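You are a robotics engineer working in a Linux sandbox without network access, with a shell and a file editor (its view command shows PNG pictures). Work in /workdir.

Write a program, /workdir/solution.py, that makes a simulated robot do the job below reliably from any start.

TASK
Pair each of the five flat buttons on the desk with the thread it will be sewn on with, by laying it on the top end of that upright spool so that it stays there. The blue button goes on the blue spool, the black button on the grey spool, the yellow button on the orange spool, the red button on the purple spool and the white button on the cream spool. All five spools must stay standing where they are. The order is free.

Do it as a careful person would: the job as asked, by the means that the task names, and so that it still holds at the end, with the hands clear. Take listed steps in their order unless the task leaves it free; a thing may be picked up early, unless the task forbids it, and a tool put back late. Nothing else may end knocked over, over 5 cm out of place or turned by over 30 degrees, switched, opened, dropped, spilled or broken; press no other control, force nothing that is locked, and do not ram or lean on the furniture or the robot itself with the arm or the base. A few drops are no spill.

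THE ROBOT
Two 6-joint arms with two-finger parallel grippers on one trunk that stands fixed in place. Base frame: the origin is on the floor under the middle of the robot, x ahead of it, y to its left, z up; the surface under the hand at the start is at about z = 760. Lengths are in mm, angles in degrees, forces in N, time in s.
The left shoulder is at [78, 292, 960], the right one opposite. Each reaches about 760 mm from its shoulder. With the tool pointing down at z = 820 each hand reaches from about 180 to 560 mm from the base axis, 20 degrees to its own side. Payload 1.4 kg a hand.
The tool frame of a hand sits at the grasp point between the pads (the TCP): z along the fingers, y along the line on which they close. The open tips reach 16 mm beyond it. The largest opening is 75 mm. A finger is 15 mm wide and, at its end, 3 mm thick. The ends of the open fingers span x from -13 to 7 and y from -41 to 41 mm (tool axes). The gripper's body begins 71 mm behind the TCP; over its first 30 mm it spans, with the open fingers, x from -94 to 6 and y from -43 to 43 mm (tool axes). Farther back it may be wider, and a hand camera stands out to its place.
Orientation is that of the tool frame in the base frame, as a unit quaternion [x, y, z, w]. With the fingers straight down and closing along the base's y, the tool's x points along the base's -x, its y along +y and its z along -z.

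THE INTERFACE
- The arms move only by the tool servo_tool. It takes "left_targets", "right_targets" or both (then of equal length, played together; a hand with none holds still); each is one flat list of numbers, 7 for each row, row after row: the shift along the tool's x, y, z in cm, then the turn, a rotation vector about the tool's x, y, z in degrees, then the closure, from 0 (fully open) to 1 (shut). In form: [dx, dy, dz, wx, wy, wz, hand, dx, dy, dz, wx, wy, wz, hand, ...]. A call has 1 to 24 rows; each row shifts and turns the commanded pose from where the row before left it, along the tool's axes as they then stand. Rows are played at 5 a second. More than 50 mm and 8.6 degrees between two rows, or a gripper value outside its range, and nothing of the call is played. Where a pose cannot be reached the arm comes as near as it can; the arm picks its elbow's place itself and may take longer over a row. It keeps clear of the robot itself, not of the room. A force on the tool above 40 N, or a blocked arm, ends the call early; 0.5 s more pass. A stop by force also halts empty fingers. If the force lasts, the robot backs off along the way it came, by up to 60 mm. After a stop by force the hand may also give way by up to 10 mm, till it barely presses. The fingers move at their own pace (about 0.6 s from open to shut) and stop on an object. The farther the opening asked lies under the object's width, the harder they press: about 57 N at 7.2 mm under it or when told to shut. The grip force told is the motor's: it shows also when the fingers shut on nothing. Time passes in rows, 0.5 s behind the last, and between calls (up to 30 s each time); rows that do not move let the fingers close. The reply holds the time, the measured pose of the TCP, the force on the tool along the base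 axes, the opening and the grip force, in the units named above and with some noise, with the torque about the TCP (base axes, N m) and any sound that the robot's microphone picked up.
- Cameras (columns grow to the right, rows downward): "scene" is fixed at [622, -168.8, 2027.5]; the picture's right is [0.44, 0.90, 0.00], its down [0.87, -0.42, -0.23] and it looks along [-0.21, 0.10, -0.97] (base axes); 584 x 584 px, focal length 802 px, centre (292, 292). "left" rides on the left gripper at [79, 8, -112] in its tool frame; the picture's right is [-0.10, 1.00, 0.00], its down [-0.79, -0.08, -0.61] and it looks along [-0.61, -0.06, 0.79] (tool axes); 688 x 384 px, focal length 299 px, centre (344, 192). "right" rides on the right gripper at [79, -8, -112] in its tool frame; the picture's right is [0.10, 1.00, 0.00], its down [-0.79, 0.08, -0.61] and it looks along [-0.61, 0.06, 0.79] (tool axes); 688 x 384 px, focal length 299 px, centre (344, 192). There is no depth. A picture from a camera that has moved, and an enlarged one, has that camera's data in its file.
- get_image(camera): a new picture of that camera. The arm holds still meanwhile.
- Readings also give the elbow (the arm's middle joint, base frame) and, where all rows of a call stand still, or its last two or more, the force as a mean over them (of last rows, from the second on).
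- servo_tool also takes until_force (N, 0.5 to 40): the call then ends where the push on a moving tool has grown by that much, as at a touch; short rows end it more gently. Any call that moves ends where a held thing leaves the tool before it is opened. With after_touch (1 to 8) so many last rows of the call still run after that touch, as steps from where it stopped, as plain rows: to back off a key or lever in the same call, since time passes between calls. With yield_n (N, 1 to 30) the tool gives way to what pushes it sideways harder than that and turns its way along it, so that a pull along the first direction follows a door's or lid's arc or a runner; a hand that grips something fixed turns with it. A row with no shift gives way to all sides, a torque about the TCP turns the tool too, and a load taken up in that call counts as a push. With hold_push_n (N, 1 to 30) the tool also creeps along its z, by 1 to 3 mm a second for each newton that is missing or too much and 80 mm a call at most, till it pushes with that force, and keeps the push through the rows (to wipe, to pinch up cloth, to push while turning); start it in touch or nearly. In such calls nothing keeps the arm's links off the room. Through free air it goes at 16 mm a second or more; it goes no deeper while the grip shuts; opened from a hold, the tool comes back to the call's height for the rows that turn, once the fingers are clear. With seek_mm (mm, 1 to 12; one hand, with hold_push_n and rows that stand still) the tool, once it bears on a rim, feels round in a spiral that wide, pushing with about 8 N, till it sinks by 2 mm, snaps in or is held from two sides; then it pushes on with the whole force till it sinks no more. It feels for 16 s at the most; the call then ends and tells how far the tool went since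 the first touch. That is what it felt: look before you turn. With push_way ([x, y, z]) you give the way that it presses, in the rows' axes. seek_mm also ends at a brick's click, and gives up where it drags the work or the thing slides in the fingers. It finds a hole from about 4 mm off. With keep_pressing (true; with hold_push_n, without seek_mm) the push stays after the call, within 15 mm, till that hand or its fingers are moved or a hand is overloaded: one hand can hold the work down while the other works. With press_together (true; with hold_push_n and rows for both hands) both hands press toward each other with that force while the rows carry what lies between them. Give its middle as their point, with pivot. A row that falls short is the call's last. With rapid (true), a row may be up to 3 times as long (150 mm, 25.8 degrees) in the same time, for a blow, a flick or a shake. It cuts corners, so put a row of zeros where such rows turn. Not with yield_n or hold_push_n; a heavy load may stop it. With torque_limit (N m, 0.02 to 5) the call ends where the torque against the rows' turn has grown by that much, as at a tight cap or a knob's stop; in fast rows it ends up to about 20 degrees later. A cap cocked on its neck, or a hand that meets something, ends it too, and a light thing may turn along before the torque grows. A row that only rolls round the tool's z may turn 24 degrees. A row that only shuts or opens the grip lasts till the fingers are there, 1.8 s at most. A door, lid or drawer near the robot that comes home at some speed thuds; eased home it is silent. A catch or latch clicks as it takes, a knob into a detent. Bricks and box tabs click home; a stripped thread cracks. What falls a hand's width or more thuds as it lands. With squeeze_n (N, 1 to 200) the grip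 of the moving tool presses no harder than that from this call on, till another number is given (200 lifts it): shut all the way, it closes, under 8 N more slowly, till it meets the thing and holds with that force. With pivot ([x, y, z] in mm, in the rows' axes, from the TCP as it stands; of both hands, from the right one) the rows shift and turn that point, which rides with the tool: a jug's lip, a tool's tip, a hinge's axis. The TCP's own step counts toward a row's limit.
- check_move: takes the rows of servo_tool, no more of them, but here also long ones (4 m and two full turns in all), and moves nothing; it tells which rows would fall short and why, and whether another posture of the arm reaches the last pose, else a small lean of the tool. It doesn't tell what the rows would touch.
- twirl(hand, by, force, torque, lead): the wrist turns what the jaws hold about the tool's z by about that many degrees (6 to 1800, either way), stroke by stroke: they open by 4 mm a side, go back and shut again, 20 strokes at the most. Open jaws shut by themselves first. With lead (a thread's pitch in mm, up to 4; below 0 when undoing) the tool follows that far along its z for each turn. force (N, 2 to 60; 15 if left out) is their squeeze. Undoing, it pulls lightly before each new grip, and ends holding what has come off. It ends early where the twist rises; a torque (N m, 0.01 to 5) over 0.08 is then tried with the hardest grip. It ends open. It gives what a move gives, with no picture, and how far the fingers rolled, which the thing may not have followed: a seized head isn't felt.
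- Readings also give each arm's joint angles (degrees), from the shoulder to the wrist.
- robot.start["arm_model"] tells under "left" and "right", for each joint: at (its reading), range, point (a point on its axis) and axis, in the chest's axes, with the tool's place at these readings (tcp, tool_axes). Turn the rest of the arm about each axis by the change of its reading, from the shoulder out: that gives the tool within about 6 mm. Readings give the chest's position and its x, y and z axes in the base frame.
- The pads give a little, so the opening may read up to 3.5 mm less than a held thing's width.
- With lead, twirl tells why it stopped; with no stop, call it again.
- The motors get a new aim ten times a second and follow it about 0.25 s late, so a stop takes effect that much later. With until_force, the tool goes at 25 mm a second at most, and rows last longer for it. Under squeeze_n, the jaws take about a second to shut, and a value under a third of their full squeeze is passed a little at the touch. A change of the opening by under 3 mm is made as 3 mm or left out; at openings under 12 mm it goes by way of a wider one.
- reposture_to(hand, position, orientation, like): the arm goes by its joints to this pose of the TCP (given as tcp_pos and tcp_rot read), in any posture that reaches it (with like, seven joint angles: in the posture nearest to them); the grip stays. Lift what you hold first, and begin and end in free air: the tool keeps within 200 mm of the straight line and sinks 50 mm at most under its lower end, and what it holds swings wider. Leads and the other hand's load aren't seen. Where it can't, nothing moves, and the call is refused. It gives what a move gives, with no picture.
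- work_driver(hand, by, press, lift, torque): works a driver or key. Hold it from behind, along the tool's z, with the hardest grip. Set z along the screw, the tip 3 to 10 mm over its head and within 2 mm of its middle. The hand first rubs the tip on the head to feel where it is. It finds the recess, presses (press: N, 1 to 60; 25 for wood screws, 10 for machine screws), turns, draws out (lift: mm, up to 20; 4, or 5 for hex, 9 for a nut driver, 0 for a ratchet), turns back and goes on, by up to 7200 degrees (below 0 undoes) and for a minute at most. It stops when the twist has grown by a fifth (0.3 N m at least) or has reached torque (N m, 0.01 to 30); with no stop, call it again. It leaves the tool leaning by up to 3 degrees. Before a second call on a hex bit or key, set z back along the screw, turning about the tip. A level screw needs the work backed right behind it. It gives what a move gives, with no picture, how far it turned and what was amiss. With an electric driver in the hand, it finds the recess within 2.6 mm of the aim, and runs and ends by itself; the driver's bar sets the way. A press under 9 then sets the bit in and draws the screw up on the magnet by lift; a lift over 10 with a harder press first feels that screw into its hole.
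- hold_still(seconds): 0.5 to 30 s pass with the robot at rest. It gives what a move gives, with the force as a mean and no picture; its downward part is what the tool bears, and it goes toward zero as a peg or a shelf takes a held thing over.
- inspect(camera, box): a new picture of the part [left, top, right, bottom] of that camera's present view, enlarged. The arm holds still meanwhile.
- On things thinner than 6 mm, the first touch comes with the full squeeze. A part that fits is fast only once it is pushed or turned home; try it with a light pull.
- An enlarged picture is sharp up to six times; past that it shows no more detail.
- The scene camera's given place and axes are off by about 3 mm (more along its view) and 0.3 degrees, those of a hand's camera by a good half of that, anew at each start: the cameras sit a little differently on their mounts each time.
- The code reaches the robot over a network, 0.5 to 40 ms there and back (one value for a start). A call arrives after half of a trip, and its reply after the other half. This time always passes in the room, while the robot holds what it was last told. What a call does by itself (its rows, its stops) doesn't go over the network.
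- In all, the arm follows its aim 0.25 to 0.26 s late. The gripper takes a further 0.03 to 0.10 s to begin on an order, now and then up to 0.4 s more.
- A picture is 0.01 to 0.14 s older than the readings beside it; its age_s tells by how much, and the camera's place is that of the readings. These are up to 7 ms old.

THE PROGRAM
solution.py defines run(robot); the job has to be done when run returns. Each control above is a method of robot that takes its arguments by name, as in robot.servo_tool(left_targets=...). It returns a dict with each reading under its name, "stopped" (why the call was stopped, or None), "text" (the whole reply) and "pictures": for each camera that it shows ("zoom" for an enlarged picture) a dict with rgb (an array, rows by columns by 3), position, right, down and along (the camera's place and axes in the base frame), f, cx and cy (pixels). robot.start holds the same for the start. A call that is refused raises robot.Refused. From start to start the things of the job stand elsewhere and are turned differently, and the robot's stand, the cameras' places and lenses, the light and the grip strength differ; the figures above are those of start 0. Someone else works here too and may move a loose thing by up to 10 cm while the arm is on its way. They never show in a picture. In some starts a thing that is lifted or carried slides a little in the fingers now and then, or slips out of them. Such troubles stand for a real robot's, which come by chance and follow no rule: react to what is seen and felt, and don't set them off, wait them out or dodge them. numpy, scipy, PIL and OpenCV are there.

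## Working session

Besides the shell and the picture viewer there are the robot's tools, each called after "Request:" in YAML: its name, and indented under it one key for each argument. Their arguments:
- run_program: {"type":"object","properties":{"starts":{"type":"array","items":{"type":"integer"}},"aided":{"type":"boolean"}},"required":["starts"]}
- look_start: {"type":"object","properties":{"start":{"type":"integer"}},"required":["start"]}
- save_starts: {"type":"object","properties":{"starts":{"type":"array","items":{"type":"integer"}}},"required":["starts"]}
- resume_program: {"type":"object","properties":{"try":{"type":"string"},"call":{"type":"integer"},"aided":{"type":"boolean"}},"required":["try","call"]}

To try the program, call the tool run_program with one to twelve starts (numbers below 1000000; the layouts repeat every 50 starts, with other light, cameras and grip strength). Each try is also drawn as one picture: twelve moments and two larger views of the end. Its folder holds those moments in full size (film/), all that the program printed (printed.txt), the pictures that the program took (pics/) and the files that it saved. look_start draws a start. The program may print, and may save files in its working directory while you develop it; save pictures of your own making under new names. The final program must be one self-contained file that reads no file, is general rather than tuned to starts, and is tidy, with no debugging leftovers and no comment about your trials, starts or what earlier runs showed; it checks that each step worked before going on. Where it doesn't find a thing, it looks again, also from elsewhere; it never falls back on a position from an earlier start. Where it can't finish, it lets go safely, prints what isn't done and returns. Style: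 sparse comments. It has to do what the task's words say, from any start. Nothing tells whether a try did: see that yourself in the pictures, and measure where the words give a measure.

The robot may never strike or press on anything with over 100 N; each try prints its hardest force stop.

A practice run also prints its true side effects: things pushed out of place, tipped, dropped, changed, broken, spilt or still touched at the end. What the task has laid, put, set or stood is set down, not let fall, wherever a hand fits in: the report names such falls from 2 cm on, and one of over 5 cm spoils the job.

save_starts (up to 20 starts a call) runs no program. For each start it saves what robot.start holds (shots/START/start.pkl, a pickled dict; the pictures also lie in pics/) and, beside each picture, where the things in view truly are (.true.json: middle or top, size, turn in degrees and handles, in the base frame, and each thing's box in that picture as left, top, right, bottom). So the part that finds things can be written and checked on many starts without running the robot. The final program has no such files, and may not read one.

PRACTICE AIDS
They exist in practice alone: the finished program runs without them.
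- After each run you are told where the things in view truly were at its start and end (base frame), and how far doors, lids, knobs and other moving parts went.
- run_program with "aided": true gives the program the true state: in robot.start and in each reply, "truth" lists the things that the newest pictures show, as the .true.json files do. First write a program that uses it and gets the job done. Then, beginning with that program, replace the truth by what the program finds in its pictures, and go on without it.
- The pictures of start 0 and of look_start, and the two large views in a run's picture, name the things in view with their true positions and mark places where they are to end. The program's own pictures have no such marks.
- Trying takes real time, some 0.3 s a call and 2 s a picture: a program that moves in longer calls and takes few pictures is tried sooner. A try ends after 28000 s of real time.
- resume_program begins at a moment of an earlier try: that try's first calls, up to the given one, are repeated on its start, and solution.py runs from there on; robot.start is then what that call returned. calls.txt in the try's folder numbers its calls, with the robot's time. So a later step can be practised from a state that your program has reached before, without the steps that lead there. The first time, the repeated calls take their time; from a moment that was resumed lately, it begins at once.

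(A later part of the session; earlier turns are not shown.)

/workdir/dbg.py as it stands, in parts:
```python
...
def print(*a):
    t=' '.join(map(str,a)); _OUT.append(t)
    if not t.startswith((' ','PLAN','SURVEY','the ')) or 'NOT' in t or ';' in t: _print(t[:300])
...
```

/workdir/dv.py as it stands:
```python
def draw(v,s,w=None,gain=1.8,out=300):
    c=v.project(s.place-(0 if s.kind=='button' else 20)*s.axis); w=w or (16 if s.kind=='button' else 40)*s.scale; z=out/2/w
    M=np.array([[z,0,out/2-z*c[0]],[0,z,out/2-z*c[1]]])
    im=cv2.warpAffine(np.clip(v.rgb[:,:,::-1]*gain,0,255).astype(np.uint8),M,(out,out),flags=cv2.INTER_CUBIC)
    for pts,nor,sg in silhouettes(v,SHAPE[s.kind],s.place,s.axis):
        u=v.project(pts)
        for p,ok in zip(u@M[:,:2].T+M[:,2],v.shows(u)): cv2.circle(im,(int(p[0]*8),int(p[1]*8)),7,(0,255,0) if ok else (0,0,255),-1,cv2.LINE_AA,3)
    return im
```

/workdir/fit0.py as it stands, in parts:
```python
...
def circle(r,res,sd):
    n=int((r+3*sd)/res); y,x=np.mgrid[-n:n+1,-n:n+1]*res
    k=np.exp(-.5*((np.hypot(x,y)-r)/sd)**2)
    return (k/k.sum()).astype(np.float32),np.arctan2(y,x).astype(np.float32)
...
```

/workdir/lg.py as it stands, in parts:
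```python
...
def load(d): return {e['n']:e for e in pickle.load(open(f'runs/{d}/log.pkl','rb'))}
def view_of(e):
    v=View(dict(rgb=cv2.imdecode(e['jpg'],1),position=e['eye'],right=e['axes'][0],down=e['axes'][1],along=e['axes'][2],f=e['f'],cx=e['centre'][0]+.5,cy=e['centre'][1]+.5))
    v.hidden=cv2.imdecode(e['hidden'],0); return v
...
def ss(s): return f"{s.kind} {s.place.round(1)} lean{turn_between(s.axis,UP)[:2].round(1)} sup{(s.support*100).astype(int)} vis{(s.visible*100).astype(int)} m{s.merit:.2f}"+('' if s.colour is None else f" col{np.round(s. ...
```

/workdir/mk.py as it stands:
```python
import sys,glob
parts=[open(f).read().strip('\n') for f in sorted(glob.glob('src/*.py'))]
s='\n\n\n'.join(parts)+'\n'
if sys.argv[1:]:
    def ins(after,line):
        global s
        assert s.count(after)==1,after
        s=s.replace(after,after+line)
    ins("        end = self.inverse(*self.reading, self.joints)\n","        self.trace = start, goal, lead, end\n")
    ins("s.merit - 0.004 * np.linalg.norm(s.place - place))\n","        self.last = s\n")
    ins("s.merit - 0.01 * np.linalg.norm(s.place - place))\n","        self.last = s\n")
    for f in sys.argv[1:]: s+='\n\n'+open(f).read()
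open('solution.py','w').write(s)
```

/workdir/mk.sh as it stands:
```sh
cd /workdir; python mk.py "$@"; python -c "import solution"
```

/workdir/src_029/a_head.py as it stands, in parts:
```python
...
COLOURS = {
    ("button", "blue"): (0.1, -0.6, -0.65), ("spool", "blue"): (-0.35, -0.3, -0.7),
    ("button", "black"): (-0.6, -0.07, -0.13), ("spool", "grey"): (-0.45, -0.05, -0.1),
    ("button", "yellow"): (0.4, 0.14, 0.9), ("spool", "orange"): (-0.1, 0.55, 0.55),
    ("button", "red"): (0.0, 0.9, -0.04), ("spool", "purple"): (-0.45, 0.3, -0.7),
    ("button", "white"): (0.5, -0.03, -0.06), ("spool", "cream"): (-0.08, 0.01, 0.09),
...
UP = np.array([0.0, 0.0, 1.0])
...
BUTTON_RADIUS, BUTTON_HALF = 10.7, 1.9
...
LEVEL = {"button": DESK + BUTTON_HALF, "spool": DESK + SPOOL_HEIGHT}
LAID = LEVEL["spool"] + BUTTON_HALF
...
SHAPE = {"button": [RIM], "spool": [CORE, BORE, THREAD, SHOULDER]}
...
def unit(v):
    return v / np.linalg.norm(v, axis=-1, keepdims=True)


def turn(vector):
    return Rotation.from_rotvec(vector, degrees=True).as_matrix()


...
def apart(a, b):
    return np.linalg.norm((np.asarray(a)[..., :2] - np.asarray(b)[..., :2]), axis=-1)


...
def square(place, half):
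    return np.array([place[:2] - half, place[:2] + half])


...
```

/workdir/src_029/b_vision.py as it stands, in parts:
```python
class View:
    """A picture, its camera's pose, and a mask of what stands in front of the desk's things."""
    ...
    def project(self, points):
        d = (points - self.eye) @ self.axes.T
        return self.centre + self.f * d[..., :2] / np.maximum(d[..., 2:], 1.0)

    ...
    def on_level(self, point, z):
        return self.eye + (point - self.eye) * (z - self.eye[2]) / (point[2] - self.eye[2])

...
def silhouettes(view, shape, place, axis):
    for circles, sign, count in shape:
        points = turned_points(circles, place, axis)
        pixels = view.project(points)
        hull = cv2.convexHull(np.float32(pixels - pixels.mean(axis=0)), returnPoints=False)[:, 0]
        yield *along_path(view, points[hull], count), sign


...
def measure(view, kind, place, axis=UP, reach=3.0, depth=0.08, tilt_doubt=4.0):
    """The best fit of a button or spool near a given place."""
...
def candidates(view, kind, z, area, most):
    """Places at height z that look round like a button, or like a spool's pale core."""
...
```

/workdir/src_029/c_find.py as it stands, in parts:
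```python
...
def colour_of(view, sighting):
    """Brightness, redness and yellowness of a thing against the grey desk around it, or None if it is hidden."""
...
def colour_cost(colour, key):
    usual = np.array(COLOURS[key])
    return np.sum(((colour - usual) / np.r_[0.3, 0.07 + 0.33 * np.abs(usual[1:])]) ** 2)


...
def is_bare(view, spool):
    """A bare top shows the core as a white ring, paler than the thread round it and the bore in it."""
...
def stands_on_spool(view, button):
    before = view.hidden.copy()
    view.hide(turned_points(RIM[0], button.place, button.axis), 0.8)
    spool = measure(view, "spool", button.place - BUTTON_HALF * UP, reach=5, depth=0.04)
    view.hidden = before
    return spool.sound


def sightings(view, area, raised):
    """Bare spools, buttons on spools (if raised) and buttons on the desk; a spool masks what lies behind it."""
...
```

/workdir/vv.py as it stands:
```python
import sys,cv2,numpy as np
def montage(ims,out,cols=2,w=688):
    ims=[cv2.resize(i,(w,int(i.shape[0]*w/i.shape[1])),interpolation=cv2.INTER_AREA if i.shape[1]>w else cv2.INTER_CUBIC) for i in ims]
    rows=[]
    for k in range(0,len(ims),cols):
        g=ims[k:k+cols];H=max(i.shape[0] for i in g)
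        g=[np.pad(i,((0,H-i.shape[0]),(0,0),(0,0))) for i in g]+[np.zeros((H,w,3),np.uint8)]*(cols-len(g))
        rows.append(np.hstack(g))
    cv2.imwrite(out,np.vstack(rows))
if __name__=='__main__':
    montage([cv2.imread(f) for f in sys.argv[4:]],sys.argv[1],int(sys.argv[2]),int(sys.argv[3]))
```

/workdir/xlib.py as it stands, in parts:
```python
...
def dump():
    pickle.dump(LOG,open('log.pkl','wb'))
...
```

```bash
cd /workdir && cat ends.py | head -30; python ends.py 031; cd runs/031_start134; ls pics | grep png | tr '\n' ' ' | tail -c 1100; echo; tail -130 calls.txt | grep -v check_move | tr '\n' ';'
```

```text
import cv2,numpy as np,glob,json,sys
from solution import *
def load(f):
    d=json.load(open(f[:-4]+'.json')); d['rgb']=cv2.imread(f)[:,:,::-1]; return View(d)
rows=[]
for d in sorted(glob.glob(f'runs/{sys.argv[1]}_start*')):
    # the hand's last close view of each laid button: the last hand picture before each survey
    fs=sorted(glob.glob(d+'/pics/*_zoom.png')); hand=[json.load(open(f[:-4]+'.json'))['position'][2]<1500 for f in fs]
    last=[fs[i] for i in range(len(fs)-1) if hand[i] and not hand[i+1]]
    ims=[]
    for f in last[-7:]:
        im=cv2.imread(f)[:,152:536]; im=np.clip(im*(110/np.median(im.max(axis=2)).clip(45,255)),0,255).astype(np.uint8)
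        ims.append(cv2.resize(im,(110,110),interpolation=cv2.INTER_AREA))
    ims+=[np.zeros((110,110,3),np.uint8)]*(7-len(ims))
    r=np.hstack(ims); cv2.putText(r,d.split('start')[1],(2,12),0,0.45,(255,255,255)); rows.append(r)
rows+=[np.zeros_like(rows[0])]*(len(rows)%2)
cv2.imwrite('ends.png',np.vstack([np.hstack(rows[i:i+2]) for i in range(0,len(rows),2)]))
png 221_zoom.png 224_zoom.png 227_zoom.png 228_zoom.png 230_zoom.png 231_zoom.png 232_zoom.png 233_zoom.png 237_left.png 243_left.png 244_zoom.png 246_zoom.png 247_zoom.png 249_zoom.png 251_zoom.png 253_zoom.png 260_zoom.png 262_zoom.png 264_zoom.png 266_left.png 271_left.png 273_left.png 286_zoom.png 287_zoom.png 288_zoom.png 289_zoom.png 290_zoom.png 292_zoom.png 294_right.png 299_right.png 306_right.png 307_zoom.png 309_zoom.png 310_zoom.png 312_zoom.png 314_zoom.png 316_zoom.png 323_zoom.png 325_zoom.png 327_zoom.png 330_right.png 331_zoom.png 332_zoom.png 334_zoom.png 336_zoom.png 337_zoom.png 339_zoom.png 342_zoom.png 344_zoom.png 346_zoom.png 349_zoom.png 350_zoom.png 353_zoom.png 356_zoom.png 357_zoom.png 359_zoom.png 360_zoom.png 361_zoom.png 362_zoom.png 364_left.png 368_left.png 373_left.png 375_zoom.png 376_zoom.png 379_zoom.png 381_zoom.png 387_zoom.png 389_zoom.png 391_zoom.png 394_left.png 395_zoom.png 397_zoom.png 399_zoom.png 400_zoom.png 403_zoom.png 406_zoom.png 407_zoom.png 410_zoom.png 413_zoom.png 414_zoom.png 415_zoom.png 416_zoom.png 417_zoom.png 418_zoom.png 
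249 266.5 s servo_tool;250 269.4 s servo_tool;251 271.4 s servo_tool;252 275.3 s servo_tool;253 275.4 s inspect;254 276.0 s inspect;255 277.0 s inspect;256 277.7 s inspect;257 278.8 s inspect;258 279.3 s inspect;259 284.0 s servo_tool;260 284.0 s get_image;264 288.4 s servo_tool;265 288.4 s get_image;269 292.5 s servo_tool;270 294.3 s servo_tool;271 294.3 s get_image;272 295.9 s inspect;273 298.1 s servo_tool;274 298.1 s inspect;275 298.1 s inspect;276 300.5 s servo_tool;277 300.5 s inspect;278 302.7 s servo_tool;279 302.7 s inspect;280 303.9 s servo_tool;281 303.9 s inspect;282 305.3 s servo_tool;283 306.4 s servo_tool;284 307.6 s servo_tool;285 308.7 s servo_tool;286 309.9 s servo_tool;287 309.9 s inspect;288 311.7 s servo_tool;289 311.7 s inspect;290 315.1 s servo_tool;291 315.2 s inspect;293 318.3 s servo_tool;294 318.3 s get_image;295 320.1 s inspect;296 320.2 s inspect;297 321.9 s servo_tool;298 321.9 s inspect;299 323.3 s servo_tool;300 323.4 s inspect;301 323.7 s inspect;302 325.3 s servo_tool;303 325.3 s inspect;304 327.1 s servo_tool;305 327.2 s inspect;306 329.0 s servo_tool;307 329.0 s inspect;308 330.6 s servo_tool;309 330.6 s inspect;310 332.4 s servo_tool;311 333.6 s servo_tool;312 333.6 s inspect;313 333.8 s inspect;314 335.2 s servo_tool;315 337.1 s servo_tool;316 337.1 s inspect;317 339.3 s servo_tool;318 344.0 s servo_tool;319 344.1 s inspect;320 344.7 s inspect;321 345.7 s inspect;322 346.2 s inspect;323 347.2 s inspect;324 347.8 s inspect;325 352.4 s servo_tool;326 352.4 s get_image;329 354.8 s servo_tool;330 354.9 s get_image;333 357.7 s servo_tool;334 359.5 s servo_tool;335 359.5 s get_image;336 361.8 s servo_tool;337 361.8 s inspect;338 361.9 s inspect;339 363.8 s servo_tool;340 363.8 s inspect;341 365.6 s servo_tool;342 365.6 s inspect;343 366.8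 s servo_tool;344 368.0 s servo_tool;345 369.1 s servo_tool;346 370.4 s servo_tool;347 371.6 s servo_tool;348 371.6 s inspect;349 373.2 s servo_tool;350 373.2 s inspect;351 376.2 s servo_tool;352 376.3 s inspect;354 378.4 s servo_tool;355 378.4 s get_image;356 379.6 s inspect;357 381.2 s servo_tool;358 381.2 s inspect;359 382.6 s servo_tool;360 382.6 s inspect;361 382.9 s inspect;362 384.5 s servo_tool;363 384.6 s inspect;364 385.9 s servo_tool;365 387.1 s servo_tool;366 387.1 s inspect;367 387.2 s inspect;368 388.6 s servo_tool;369 390.3 s servo_tool;370 390.4 s inspect;371 392.3 s servo_tool;372 396.1 s servo_tool;373 396.1 s inspect;374 396.6 s inspect;375 397.6 s inspect;376 398.1 s inspect;377 399.0 s inspect;378 399.4 s inspect;
```

View /workdir/ends.png

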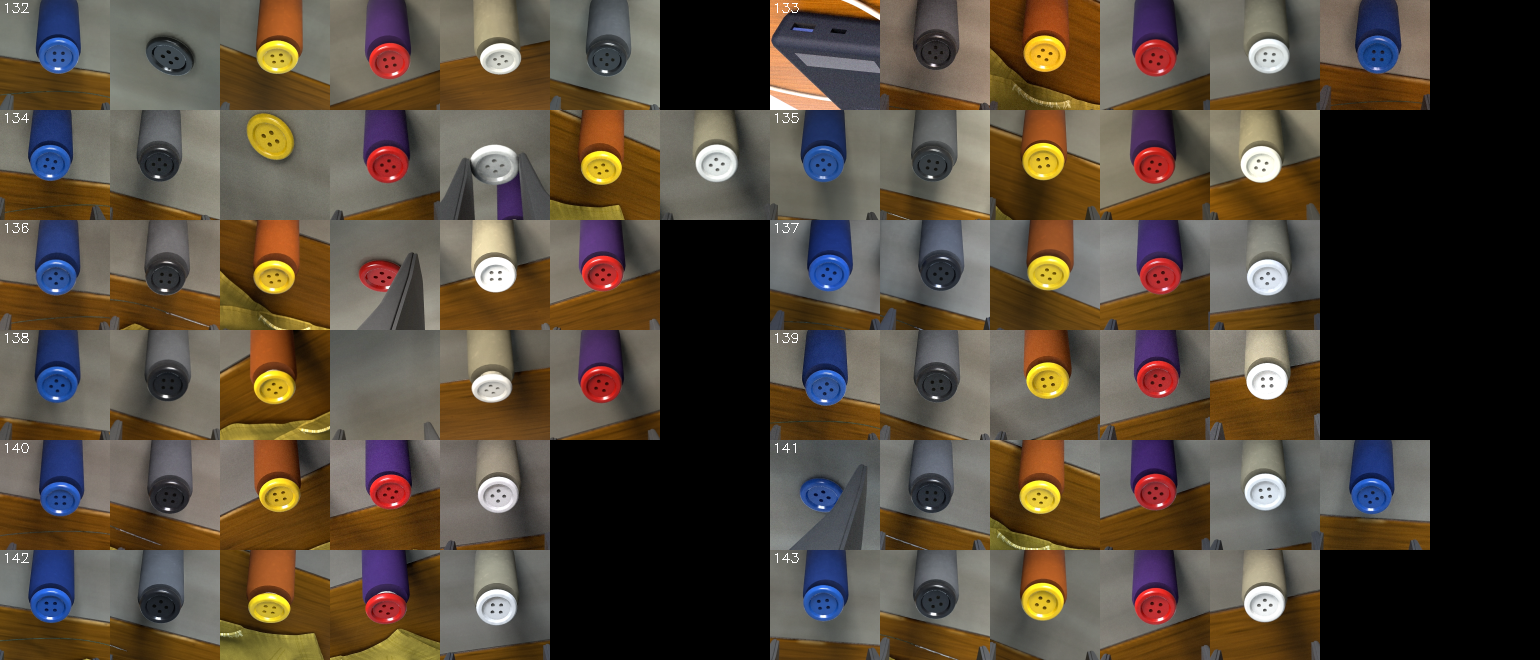

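```bash
cd /workdir/runs/031_start134/pics && python - <<'E'
import cv2,numpy as np
names=['253_zoom','260_zoom','262_zoom','264_zoom','266_left','273_left','387_zoom','389_zoom','391_zoom']
ims=[]
for n in names:
    im=cv2.imread(f'{n}.png'); im=cv2.resize(im,(458,256))
    cv2.putText(im,n,(5,20),0,0.7,(0,255,255),2); ims.append(im)
cv2.imwrite('/workdir/m134.png',np.vstack([np.hstack(ims[i:i+3]) for i in (0,3,6)]))
E
```

```text
(no output)
```

View /workdir/m134.png

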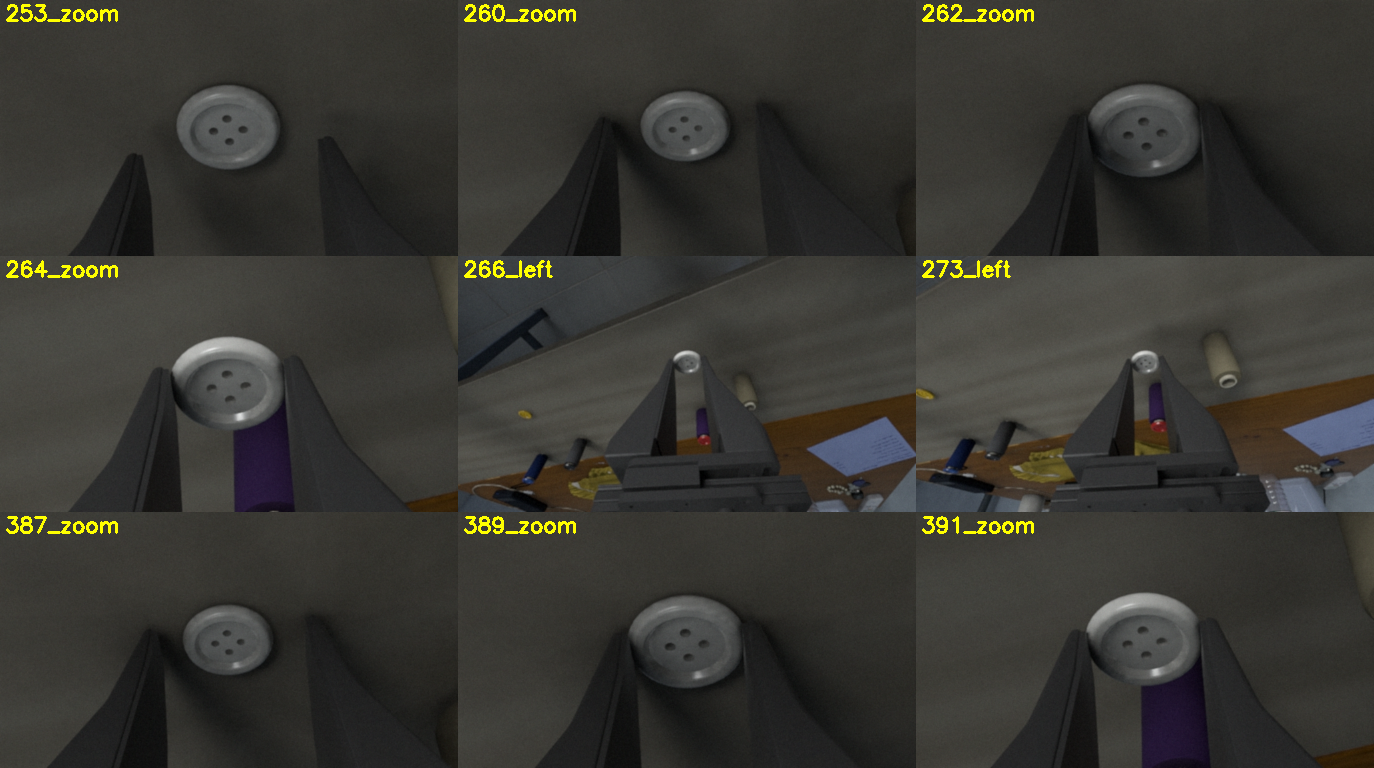

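```bash
cd /workdir && cat > t42.py <<'E'
from lg import *
import json
d='runs/031_start134/pics/'
def view(n):
    j=json.load(open(d+n+'.json')); j['rgb']=cv2.imread(d+n+'.png')[:,:,::-1]; return View(j)
ims=[]
for n in ['262_zoom','264_zoom','389_zoom','391_zoom']:
    v=view(n); c=(v.size-1)/2; ray=unit(np.r_[(c-v.centre)/v.f,1]@v.axes)
    y=unit(v.axes[0]*[1,1,0]+0.1*unit(v.axes[2]*[1,1,0])*0)
    s0=measure(v,'button',v.eye+ray*150,UP,9,0.05,8)
    place=s0.place
    print(n)
    fits=[measure(v,'button',place,turn(a*y)@UP,9,0.05,8) for a in (0,-5,5,-12,12,-22,22)]
    for s in fits: print('  ',ss(s),'range',np.linalg.norm(s.place-v.eye).round(1),'d',(s.place-place).round(1),'score',round(s.merit-0.01*np.linalg.norm(s.place-place),3))
    s=max(fits,key=lambda s:s.merit-0.01*np.linalg.norm(s.place-place))
    im=np.clip(v.rgb[:,:,::-1]*1.6,0,255).astype(np.uint8).copy()
    for pts,_,_ in silhouettes(v,SHAPE['button'],s.place,s.axis):
        for p in v.project(pts): cv2.circle(im,tuple(int(x) for x in p),1,(0,255,0),-1)
    ims.append(cv2.resize(im[90:300,220:470],None,fx=1.5,fy=1.5))
cv2.imwrite('m134b.png',np.hstack(ims))
E
python t42.py
```

```text
262_zoom
   button [385.3 165.7 764. ] lean[-1.8 -0.6] sup[89] vis[100] m0.55 range 146.1 d [-0.1  0.   0.1] score 0.552
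   button [385.4 165.6 763.9] lean[-1.8 -0.6] sup[90] vis[100] m0.56 range 146.3 d [ 0.1 -0.  -0.1] score 0.556
   button [385.1 165.7 764.3] lean[-1.9 -0.9] sup[89] vis[100] m0.55 range 145.7 d [-0.3  0.1  0.3] score 0.55
   button [390.8 163.3 758.1] lean[ 3.6 11.2] sup[48] vis[100] m0.31 range 154.5 d [ 5.4 -2.4 -5.9] score 0.23
   button [389.  164.3 761.3] lean[-4.7 -9.3] sup[71] vis[100] m0.42 range 150.7 d [ 3.6 -1.4 -2.6] score 0.374
   button [391.9 162.9 757.2] lean[ 7.7 17.7] sup[48] vis[100] m0.28 range 155.9 d [ 6.6 -2.7 -6.7] score 0.186
   button [389.4 164.3 754.8] lean[ -4.7 -19.2] sup[60] vis[100] m0.32 range 155.9 d [ 4.  -1.3 -9.2] score 0.215
264_zoom
   button [384.7 167.1 863.4] lean[-2.6  0.2] sup[93] vis[100] m0.63 range 147.0 d [ 0. -0. -0.] score 0.633
   button [384.7 167.  863.3] lean[-2.5  0.3] sup[93] vis[100] m0.63 range 147.1 d [ 0.1 -0.  -0.1] score 0.632
   button [388.  165.4 858. ] lean[-0.3 -4. ] sup[75] vis[100] m0.52 range 153.4 d [ 3.3 -1.6 -5.4] score 0.452
   button [384.8 167.  863.2] lean[-2.5  0.4] sup[93] vis[100] m0.63 range 147.2 d [ 0.2 -0.1 -0.2] score 0.629
   button [391.1 164.5 852.7] lean[-4.4 -8.8] sup[73] vis[100] m0.51 range 159.6 d [  6.5  -2.6 -10.7] score 0.384
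   button [389.  165.  859.2] lean[ 6.7 16.8] sup[42] vis[100] m0.33 range 153.3 d [ 4.4 -2.1 -4.2] score 0.261
   button [386.4 166.5 863. ] lean[ -9.3 -19.1] sup[48] vis[100] m0.32 range 148.5 d [ 1.8 -0.6 -0.4] score 0.301
389_zoom
   button [384.3 167.6 764.3] lean[-1.9 -1. ] sup[89] vis[100] m0.57 range 144.5 d [-0.  0.  0.] score 0.572
   button [384.4 167.5 764.1] lean[-1.8 -0.8] sup[89] vis[100] m0.57 range 144.8 d [ 0.2 -0.1 -0.2] score 0.568
   button [384.2 167.6 764.4] lean[-1.9 -1.1] sup[87] vis[100] m0.57 range 144.4 d [-0.1  0.   0.1] score 0.571
   button [390.1 165.1 758. ] lean[ 2.7 11.2] sup[54] vis[100] m0.32 range 153.5 d [ 5.8 -2.5 -6.3] score 0.226
   button [391.1 165.1 753.4] lean[-5.1 -9.6] sup[67] vis[100] m0.42 range 157.6 d [  6.8  -2.5 -10.9] score 0.288
   button [391.3 164.8 757.3] lean[ 9.  19.5] sup[48] vis[100] m0.28 range 154.8 d [ 7.  -2.8 -7. ] score 0.177
   button [392.2 164.4 751.4] lean[ -3.9 -12.1] sup[65] vis[100] m0.40 range 159.9 d [  8.   -3.2 -12.9] score 0.248
391_zoom
   button [386.2 168.5 861.7] lean[-2.8 -0.1] sup[93] vis[100] m0.61 range 145.8 d [-0.  0.  0.] score 0.609
   button [386.2 168.5 861.6] lean[-2.7  0. ] sup[93] vis[100] m0.61 range 145.9 d [ 0.  -0.  -0.1] score 0.61
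   button [386.1 168.6 861.9] lean[-2.8 -0.2] sup[92] vis[100] m0.61 range 145.7 d [-0.1  0.1  0.2] score 0.607
   button [386.4 168.4 861.4] lean[-2.6  0.2] sup[95] vis[100] m0.61 range 146.2 d [ 0.2 -0.1 -0.3] score 0.609
   button [392.3 166.  851.7] lean[-2.9 -9.3] sup[75] vis[100] m0.52 range 157.7 d [  6.1  -2.5 -10. ] score 0.405
   button [391.6 166.3 856.5] lean[ 7.4 17.4] sup[40] vis[100] m0.30 range 153.6 d [ 5.4 -2.3 -5.2] score 0.223
   button [395.7 165.2 845.4] lean[-10.  -15.8] sup[59] vis[100] m0.35 range 164.7 d [  9.5  -3.3 -16.3] score 0.162
```

View /workdir/m134b.png

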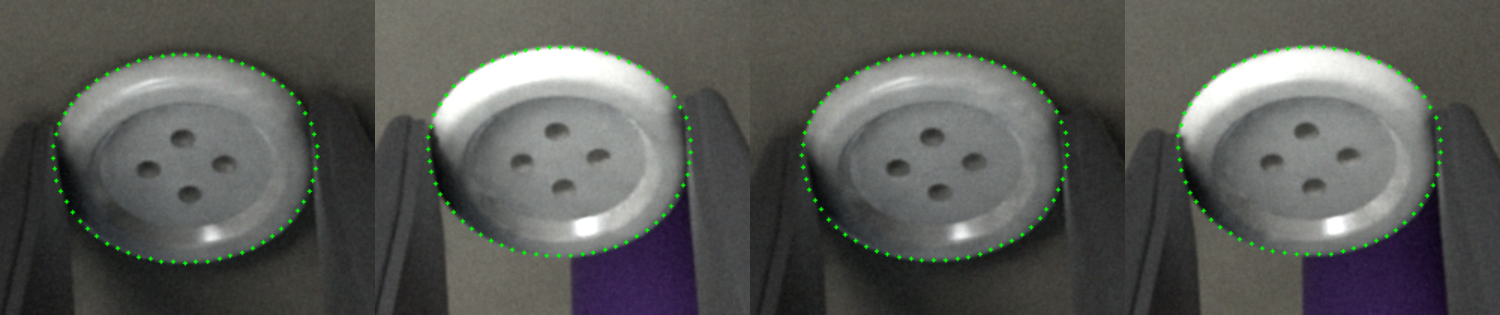

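```bash
cd /workdir && awk '$2>215 && $2<268' runs/031_start134/calls.txt | sed 's/ s / /; s/servo_tool/S/; s/check_move/C/; s/inspect/I/; s/get_image/G/' | tr '\n' ';'; sh mk.sh dbg.py; cd runs/031_start134/pics && python - <<'E'
import cv2,numpy as np
names=['237_left','243_left','244_zoom','246_zoom']
ims=[]
for n in names:
    im=cv2.imread(f'{n}.png'); im=np.clip(im*1.5,0,255).astype(np.uint8)
    cv2.putText(im,n,(5,20),0,0.7,(0,255,255),2); ims.append(im)
cv2.imwrite('/workdir/m134.png',np.vstack([np.hstack(ims[i:i+2]) for i in (0,2)]))
E
```

```text
202 215.3 I;203 216.4 I;204 216.9 I;205 217.7 C;206 217.7 C;207 221.7 S;208 221.7 G;209 222.7 C;210 222.8 C;211 224.7 S;212 226.4 S;213 226.5 G;214 227.6 I;215 229.2 S;216 229.2 I;217 229.3 I;218 231.2 S;219 231.3 I;220 233.1 S;221 233.1 I;222 234.3 S;223 234.3 I;224 235.7 S;225 236.8 S;226 237.9 S;227 239.1 S;228 240.2 S;229 240.3 I;230 242.0 S;231 242.1 I;232 245.1 S;233 245.2 I;234 247.6 S;235 247.6 G;236 248.6 C;237 250.6 S;238 252.3 S;239 252.3 G;240 254.9 S;241 254.9 G;242 257.9 S;243 259.5 S;244 260.8 S;245 262.0 S;246 263.1 S;247 264.2 S;248 265.4 S;249 266.5 S;
```

View /workdir/m134.png

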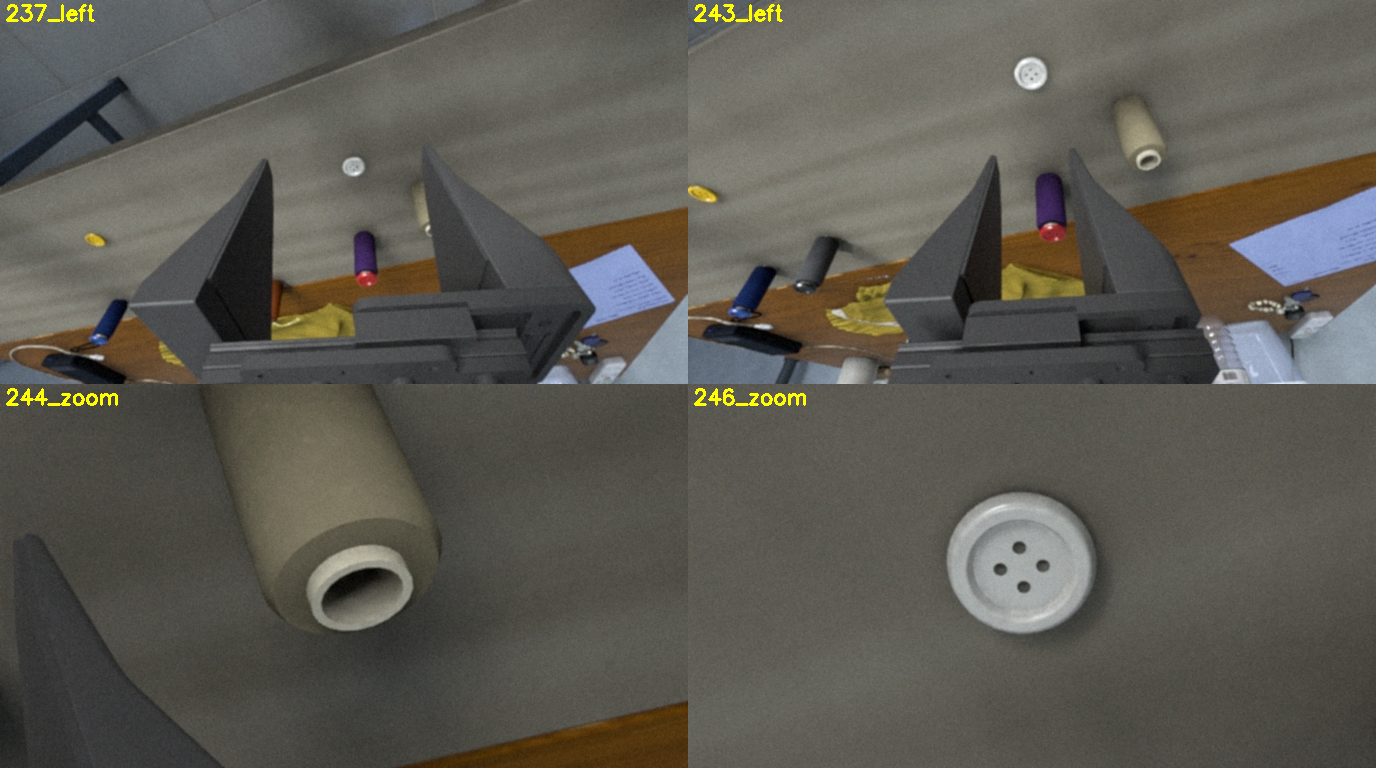

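```bash
cd /workdir && cat > t43.py <<'E'
from lg import *
import json
d='runs/031_start134/pics/'
def view(n):
    j=json.load(open(d+n+'.json')); j['rgb']=cv2.imread(d+n+'.png')[:,:,::-1]; return View(j)
SP=[k for k in COLOURS if k[0]=='spool']
for n in ['237_left','243_left','244_zoom','266_left','271_left','273_left','373_left','394_left','397_zoom','400_zoom','286_zoom','287_zoom','288_zoom','289_zoom','290_zoom','292_zoom']:
    v=view(n)
    for s in sightings(v,square(np.array([435,218,0.]),40),raised=v.eye[2]<1500):
        if s.kind=='spool': print(n,ss(s),{k[1]:round(float(colour_cost(s.colour,k)),1) for k in SP})
E
python t43.py
```

```text
Traceback (most recent call last):
  File "/workdir/t43.py", line 9, in <module>
    for s in sightings(v,square(np.array([435,218,0.]),40),raised=v.eye[2]<1500):
             ~~~~~~~~~^^^^^^^^^^^^^^^^^^^^^^^^^^^^^^^^^^^^^^^^^^^^^^^^^^^^^^^^^^
  File "<string>", line 418, in sightings
TypeError: can't multiply sequence by non-int of type 'numpy.bool'
```

```bash
cd /workdir && sed -i 's/raised=v.eye\[2\]<1500/raised=bool(v.eye[2]<1500)/' t43.py && python t43.py
```

```text
243_left spool [444.9 223.4 813.9] lean[-2.3  1.2] sup[62 83 73 78] vis[100 100 100 100] m0.35 col[ 6  1 10] {'blue': 12.4, 'grey': 7.2, 'orange': 8.1, 'purple': 12.9, 'cream': 0.2}
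244_zoom spool [437.9 222.2 820.7] lean[-2.3 -1.3] sup[100  87  73  84] vis[100 100  70 100] m0.37 col[-5  1  7] {'blue': 10.8, 'grey': 4.9, 'orange': 8.3, 'purple': 11.3, 'cream': 0.1}
271_left spool [440.  222.3 818.6] lean[-1. -0.] sup[91 87 59 78] vis[100 100 100 100] m0.36 col[5 1 9] {'blue': 12.0, 'grey': 6.6, 'orange': 8.2, 'purple': 12.5, 'cream': 0.2}
273_left spool [438.7 221.1 819.9] lean[-0.9  0.8] sup[100  66  56  90] vis[100 100 100 100] m0.38 col[3 1 9] {'blue': 11.9, 'grey': 6.4, 'orange': 8.1, 'purple': 12.2, 'cream': 0.1}
373_left spool [443.6 222.2 814.8] lean[-2.3  1.4] sup[85 70 73 87] vis[100 100 100 100] m0.36 col[4 2 9] {'blue': 12.0, 'grey': 6.6, 'orange': 8.1, 'purple': 12.4, 'cream': 0.2}
394_left spool [435.8 222.3 814.3] lean[-0.8  1.8] sup[83 54 81 75] vis[100 100 100 100] m0.37 col[1 1 7] {'blue': 11.4, 'grey': 5.6, 'orange': 8.3, 'purple': 11.8, 'cream': 0.1}
400_zoom spool [433.8 220.6 819. ] lean[-2.3 -2.1] sup[97 83 69 84] vis[100 100  40  81] m0.35 col[-14   3  18] {'blue': 12.9, 'grey': 9.4, 'orange': 6.4, 'purple': 12.2, 'cream': 1.0}
292_zoom spool [430.4 211.4 823.6] lean[ 0.2 -0.1] sup[ 95 100  92  93] vis[100 100 100 100] m0.57 col[-13   1  10] {'blue': 11.1, 'grey': 5.6, 'orange': 7.7, 'purple': 11.1, 'cream': 0.1}
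```

```bash
cd /workdir && cat > t44.py <<'E'
from lg import *
import json
d='runs/031_start134/pics/'
def view(n):
    j=json.load(open(d+n+'.json')); j['rgb']=cv2.imread(d+n+'.png')[:,:,::-1]; return View(j)
BT=[k for k in COLOURS if k[0]=='button']
for n in ['243_left','244_zoom','273_left','373_left','394_left']:
    v=view(n); area=square(np.array([435,218,0.]),40)
    for g in candidates(v,'button',LAID,area,8):
        s=measure(v,'button',g,depth=0.1); s.colour=colour_of(v,s)
        sp=measure(v,'spool',s.place-BUTTON_HALF*UP,reach=5,depth=0.08)
        print(n,ss(s),'sound',s.sound,'on spool',stands_on_spool(v,s),{k[1]:round(float(colour_cost(s.colour,k)),1) for k in BT} if s.colour is not None else '')
        print('     ',ss(sp),sp.sound,is_bare(v,sp))
E
python t44.py
```

```text
243_left button [440.6 222.3 814.9] lean[ 0.7 -1.7] sup[73] vis[100] m0.36 col[14  1  6] sound True on spool True {'blue': 11.5, 'black': 9.8, 'yellow': 7.2, 'red': 7.5, 'white': 3.5}
      spool [443.  223.  815.9] lean[-1.8  0.9] sup[85 75 61 81] vis[100 100 100 100] m0.35 True True
243_left button [423.5 220.5 814.5] lean[ 0.4 -0. ] sup[65] vis[100] m0.24 col[29  3  9] sound False on spool True {'blue': 12.7, 'black': 13.8, 'yellow': 5.9, 'red': 9.1, 'white': 3.9}
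      spool [450.6 225.3 797.5] lean[-0.4  0.2] sup[39 20 59 25] vis[100 100 100 100] m0.19 False False
244_zoom button [437.6 221.9 817.5] lean[ 0.7 -3.7] sup[75] vis[100] m0.35 col[ 2  2 10] sound True on spool True {'blue': 12.3, 'black': 9.3, 'yellow': 7.5, 'red': 8.5, 'white': 6.0}
      spool [437.9 222.2 820.7] lean[-2.3 -1.3] sup[100  87  76  84] vis[100 100  70 100] m0.37 True True
244_zoom button [420.7 220.2 817.6] lean[-0.9 -1.5] sup[34] vis[100] m0.16 col[24  3  9] sound False on spool True {'blue': 12.5, 'black': 12.7, 'yellow': 6.1, 'red': 8.8, 'white': 4.1}
      spool [441.2 223.4 806.7] lean[-1.5 -2.6] sup[10 12 56  9] vis[100 100  60 100] m0.11 False False
273_left button [438.3 221.5 816.9] lean[-2.2 -2.6] sup[82] vis[100] m0.39 col[14  1  6] sound True on spool True {'blue': 11.4, 'black': 9.6, 'yellow': 7.3, 'red': 7.4, 'white': 3.4}
      spool [438.5 221.1 820.1] lean[-0.8  0.7] sup[100  66  54  93] vis[100 100 100 100] m0.38 True True
273_left button [415.7 218.3 820.8] lean[ 0.7 -0.5] sup[60] vis[100] m0.23 col[27  2  9] sound False on spool False {'blue': 12.5, 'black': 13.3, 'yellow': 6.1, 'red': 8.9, 'white': 3.8}
      spool [449.  222.9 798.6] lean[-2.6 -3.2] sup[16 20 52 50] vis[100 100 100 100] m0.17 False False
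373_left button [440.8 221.9 814. ] lean[-0.6 -1.8] sup[76] vis[100] m0.37 col[15  1  5] sound True on spool True {'blue': 11.3, 'black': 9.5, 'yellow': 7.3, 'red': 7.3, 'white': 3.1}
      spool [439.  221.8 819. ] lean[-1.2 -0.2] sup[100  62  53  81] vis[100 100 100 100] m0.36 True True
373_left button [427.2 221.7 810.2] lean[-0.5 -0.7] sup[67] vis[100] m0.24 col[28  3  9] sound False on spool False {'blue': 12.7, 'black': 13.5, 'yellow': 5.9, 'red': 9.0, 'white': 4.0}
      spool [453.1 225.  790.4] lean[-1.  -0.2] sup[22  0 66 56] vis[100 100 100 100] m0.17 False False
394_left button [438.1 223.7 806.6] lean[-1.  -0.3] sup[57] vis[100] m0.31 col[-2  1  8] sound False on spool True {'blue': 11.9, 'black': 7.9, 'yellow': 8.2, 'red': 7.9, 'white': 5.6}
      spool [435.8 222.4 814.3] lean[-0.6  1.8] sup[85 54 80 71] vis[100 100 100 100] m0.37 True True
394_left button [455.9 218.4 838.3] lean[ 0.3 -0.5] sup[73] vis[100] m0.46 col[43 -4 -7] sound True on spool True {'blue': 9.7, 'black': 12.1, 'yellow': 9.4, 'red': 8.8, 'white': 0.1}
      spool [452.1 216.8 845.4] lean[-1.7 -1. ] sup[18 25 44 71] vis[100 100 100 100] m0.22 False False
394_left button [421.2 226.8 814. ] lean[-0.2  0.1] sup[67] vis[100] m0.25 col[14  2  9] sound False on spool False {'blue': 12.2, 'black': 10.9, 'yellow': 6.7, 'red': 8.4, 'white': 4.7}
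      spool [431.5 223.5 799.8] lean[0.9 0.1] sup[22 16 52 62] vis[100 100 100 100] m0.16 False False
```

```bash
cd /workdir && nproc && cat > t45.py <<'E'
from lg import *
from multiprocessing import Pool
cv2.setNumThreads(1)
def things(e):
    T=e['truth']; return [] if not T else T['things'] if isinstance(T,dict) else T
def bare_top(v,s):
    sp=measure(v,'spool',s.place-BUTTON_HALF*UP,reach=5,depth=0.08)
    return bool(sp.sound and is_bare(v,sp))
def one(f):
    out=[]
    for e in pickle.load(open(f,'rb')):
        P=e['places']; laid=[(k,p) for k,p in P.items() if p[2]==LAID]
        bare=[(k,p) for k,p in P.items() if k[0]=='spool' and not any(apart(p,q)<10 for _,q in laid)]
        def near(L,s,v):
            for k,p in L:
                if apart(v.on_level(s.place,p[2]),p)<14: return k[1]
        if not e['args']:
            v=view_of(e); area=square(e['tcp'],220)
            for g in candidates(v,'spool',LEVEL['spool'],area,8):
                s=measure(v,'spool',g,depth=0.1)
                if s.sound and s.visible[0]>=.5 and s.scale>=.75 and abs(s.place[2]-LEVEL['spool'])<25 and is_bare(v,s):
                    out.append(('spool',f,e['n'],near(bare,s,v),near(laid,s,v),s.merit/s.visible.mean()))
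            for g in candidates(v,'button',LAID,area,8):
                s=measure(v,'button',g,depth=0.1)
                if s.sound and s.visible[0]>=.5 and s.scale>=.75 and abs(s.place[2]-LAID)<25 and stands_on_spool(v,s):
                    out.append(('wide',f,e['n'],near(bare,s,v),near(laid,s,v),bare_top(v,s)))
        elif len(e['args'])==2 and abs(e['args'][0][2]-LAID)<.01:
            v=view_of(e); s=measure(v,'button',e['args'][0],reach=6,depth=0.03)
            if s.sound: out.append(('close',f,e['n'],None,near(laid,s,v),bare_top(v,s)))
    return out
if __name__=='__main__':
    fs=[f for f in sorted(glob.glob('runs/*/log.pkl')) if int(f[5:8])>=15]
    with Pool(8) as p: R=sum(p.map(one,fs,1),[])
    pickle.dump(R,open('ph.pkl','wb')); print(len(fs),len(R))
E
time OMP_NUM_THREADS=1 OPENBLAS_NUM_THREADS=1 timeout 560 python t45.py
```

```text
2
real	9m20.038s
user	0m0.305s
sys	0m0.035s
```

```bash
cd /workdir && pkill -f t45.py; sed -i 's/Pool(8)/Pool(2)/' t45.py && ls runs/*/log.pkl | awk -F/ 'substr($2,1,3)+0>=15' | wc -l && time OMP_NUM_THREADS=1 OPENBLAS_NUM_THREADS=1 python t45.py
```

```text
43
Still running in the background as job /tmp/bash_jobs.1000/2c8540b26f57 (pid 9398).
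```

```bash
cd /workdir && cat /tmp/bash_jobs.1000/2c8540b26f57/stdout && python - <<'E'
import pickle,numpy as np,collections
np.set_printoptions(precision=2,suppress=True)
R=pickle.load(open('ph.pkl','rb'))
S=[r for r in R if r[0]=='spool']
for n in ['blue','grey','orange','purple','cream']:
    m=np.array([r[5] for r in S if r[3]==n]); print(n,len(m),np.percentile(m,[0,1,5,25,50]),(m<.35).sum(),(m<.3).sum())
print('on laid',[(r[1][5:-8],r[2],r[4],round(r[5],2)) for r in S if not r[3] and r[4]])
print('nowhere',[(r[1][5:-8],r[2],round(r[5],2)) for r in S if not r[3] and not r[4]])
for kind in ('wide','close'):
    print(kind,collections.Counter((r[3],r[4],r[5]) for r in R if r[0]==kind))
print([(r[1][5:-8],r[2],r[4]) for r in R if r[0]!='spool' and r[4] and r[5]])
E
```

```text
43
43 2737
blue 236 [0.46 0.48 0.52 0.56 0.6 ] 0 0
grey 314 [0.38 0.43 0.47 0.53 0.57] 0 0
orange 174 [0.41 0.42 0.46 0.5  0.53] 0 0
purple 154 [0.42 0.44 0.49 0.55 0.59] 0 0
cream 180 [0.32 0.34 0.36 0.45 0.49] 4 0
on laid [('028_start123', 45, 'black', np.float64(0.53))]
nowhere [('015_start18', 58, np.float64(0.63)), ('015_start21', 2, np.float64(0.52)), ('015_start22', 75, np.float64(0.58)), ('015_start24', 57, np.float64(0.63)), ('015_start24', 57, np.float64(0.45)), ('015_start24', 57, np.float64(0.63)), ('015_start25', 46, np.float64(0.48)), ('015_start28', 2, np.float64(0.69)), ('015_start28', 66, np.float64(0.23)), ('015_start56', 24, np.float64(0.68)), ('015_start56', 24, np.float64(0.6)), ('015_start66', 29, np.float64(0.69)), ('015_start66', 29, np.float64(0.64)), ('015_start66', 29, np.float64(0.5)), ('015_start66', 29, np.float64(0.64)), ('015_start66', 30, np.float64(0.58)), ('015_start66', 30, np.float64(0.63)), ('015_start66', 48, np.float64(0.67)), ('015_start66', 65, np.float64(0.46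)), ('015_start77', 35, np.float64(0.52)), ('015_start77', 35, np.float64(0.59)), ('015_start79', 67, np.float64(0.5)), ('018_start29', 55, np.float64(0.56)), ('018_start67', 56, np.float64(0.58)), ('018_start68', 54, np.float64(0.6)), ('019_start59', 2, np.float64(0.64)), ('019_start59', 49, np.float64(0.49)), ('019_start59', 49, np.float64(0.35)), ('019_start59', 76, np.float64(0.54)), ('019_start60', 2, np.float64(0.63)), ('019_start60', 37, np.float64(0.56)), ('019_start60', 40, np.float64(0.47)), ('019_start60', 144, np.float64(0.55)), ('019_start62', 2, np.float64(0.61)), ('019_start62', 39, np.float64(0.52)), ('019_start72', 39, np.float64(0.55)), ('019_start72', 50, np.float64(0.58)), ('019_start72', 53, np.float64(0.5)), ('019_start72', 91, np.float64(0.57)), ('020_start52', 2, np.float64(0.6)), ('020_start52', 2, np.float64(0.57)), ('020_start52', 2, np.float64(0.49)), ('020_start52', 3, np.float64(0.59)), ('020_start52', 33, np.float64(0.58)), ('020_start52', 42, np.float64(0.64)), ('020_start52', 91, np.float64(0.55)), ('020_start54', 38, np.float64(0.64)), ('020_start54', 49, np.float64(0.6)), ('020_start54', 52, np.float64(0.52)), ('020_start59', 2, np.float64(0.63)), ('020_start59', 37, np.float64(0.48)), ('020_start66', 31, np.float64(0.69)), ('020_start66', 31, np.float64(0.63)), ('020_start66', 33, np.float64(0.6)), ('020_start66', 33, np.float64(0.62)), ('020_start66', 40, np.float64(0.51)), ('020_start66', 86, np.float64(0.57)), ('020_start66', 102, np.float64(0.61)), ('020_start66', 110, np.float64(0.46)), ('020_start70', 30, np.float64(0.6)), ('020_start70', 38, np.float64(0.56)), ('020_start70', 94, np.float64(0.56)), ('020_start70', 94, np.float64(0.56)), ('020_start73', 2, np.float64(0.47)), ('020_start73', 47, np.float64(0.62)), ('020_start73',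 102, np.float64(0.44)), ('020_start73', 102, np.float64(0.48)), ('020_start73', 119, np.float64(0.47)), ('023_start11', 2, np.float64(0.57)), ('023_start11', 42, np.float64(0.5)), ('023_start11', 42, np.float64(0.42)), ('023_start3', 49, np.float64(0.53)), ('023_start47', 27, np.float64(0.65)), ('023_start47', 27, np.float64(0.59)), ('026_start111', 70, np.float64(0.37)), ('026_start111', 70, np.float64(0.44)), ('026_start115', 3, np.float64(0.58)), ('026_start115', 3, np.float64(0.51)), ('026_start115', 43, np.float64(0.53)), ('026_start115', 61, np.float64(0.51)), ('028_start103', 3, np.float64(0.59)), ('028_start103', 3, np.float64(0.61)), ('028_start103', 10, np.float64(0.57)), ('028_start103', 10, np.float64(0.56)), ('028_start103', 30, np.float64(0.62)), ('028_start103', 30, np.float64(0.61)), ('028_start107', 56, np.float64(0.45)), ('028_start107', 56, np.float64(0.53)), ('028_start108', 3, np.float64(0.62)), ('028_start108', 3, np.float64(0.64)), ('028_start116', 20, np.float64(0.56)), ('028_start116', 20, np.float64(0.55)), ('028_start116', 39, np.float64(0.51)), ('028_start116', 40, np.float64(0.44)), ('028_start116', 40, np.float64(0.45)), ('028_start116', 40, np.float64(0.44)), ('028_start116', 56, np.float64(0.49)), ('028_start116', 57, np.float64(0.39)), ('028_start116', 77, np.float64(0.37)), ('028_start119', 3, np.float64(0.6)), ('028_start119', 3, np.float64(0.53)), ('028_start119', 22, np.float64(0.53)), ('028_start119', 61, np.float64(0.44)), ('028_start119', 77, np.float64(0.49)), ('028_start123', 2, np.float64(0.71)), ('028_start123', 3, np.float64(0.61)), ('028_start123', 3, np.float64(0.61)), ('028_start123', 45, np.float64(0.63)), ('028_start123', 45, np.float64(0.32)), ('028_start123', 45, np.float64(0.63)), ('028_start126', 3, np.float64(0.49)),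 ('028_start126', 23, np.float64(0.6)), ('028_start127', 30, np.float64(0.62)), ('028_start127', 30, np.float64(0.54)), ('028_start127', 30, np.float64(0.6)), ('028_start127', 49, np.float64(0.56)), ('028_start127', 49, np.float64(0.43)), ('028_start127', 69, np.float64(0.44))]
wide Counter({(None, None, False): 325, ('grey', None, True): 161, ('cream', None, True): 120, (None, 'red', False): 111, (None, 'blue', False): 107, (None, 'yellow', False): 106, (None, 'black', False): 92, ('blue', None, True): 91, ('orange', None, True): 78, ('purple', None, True): 69, (None, None, True): 57, (None, 'white', False): 15, ('grey', None, False): 7, ('orange', None, False): 5, ('cream', None, False): 3, ('blue', None, False): 3, (None, 'black', True): 3, ('purple', None, False): 1})
close Counter({(None, 'red', False): 42, (None, 'white', False): 42, (None, 'yellow', False): 41, (None, 'blue', False): 40, (None, 'black', False): 40, (None, None, False): 1})
[('028_start103', 57, 'black'), ('028_start123', 45, 'black'), ('028_start123', 45, 'black')]
```

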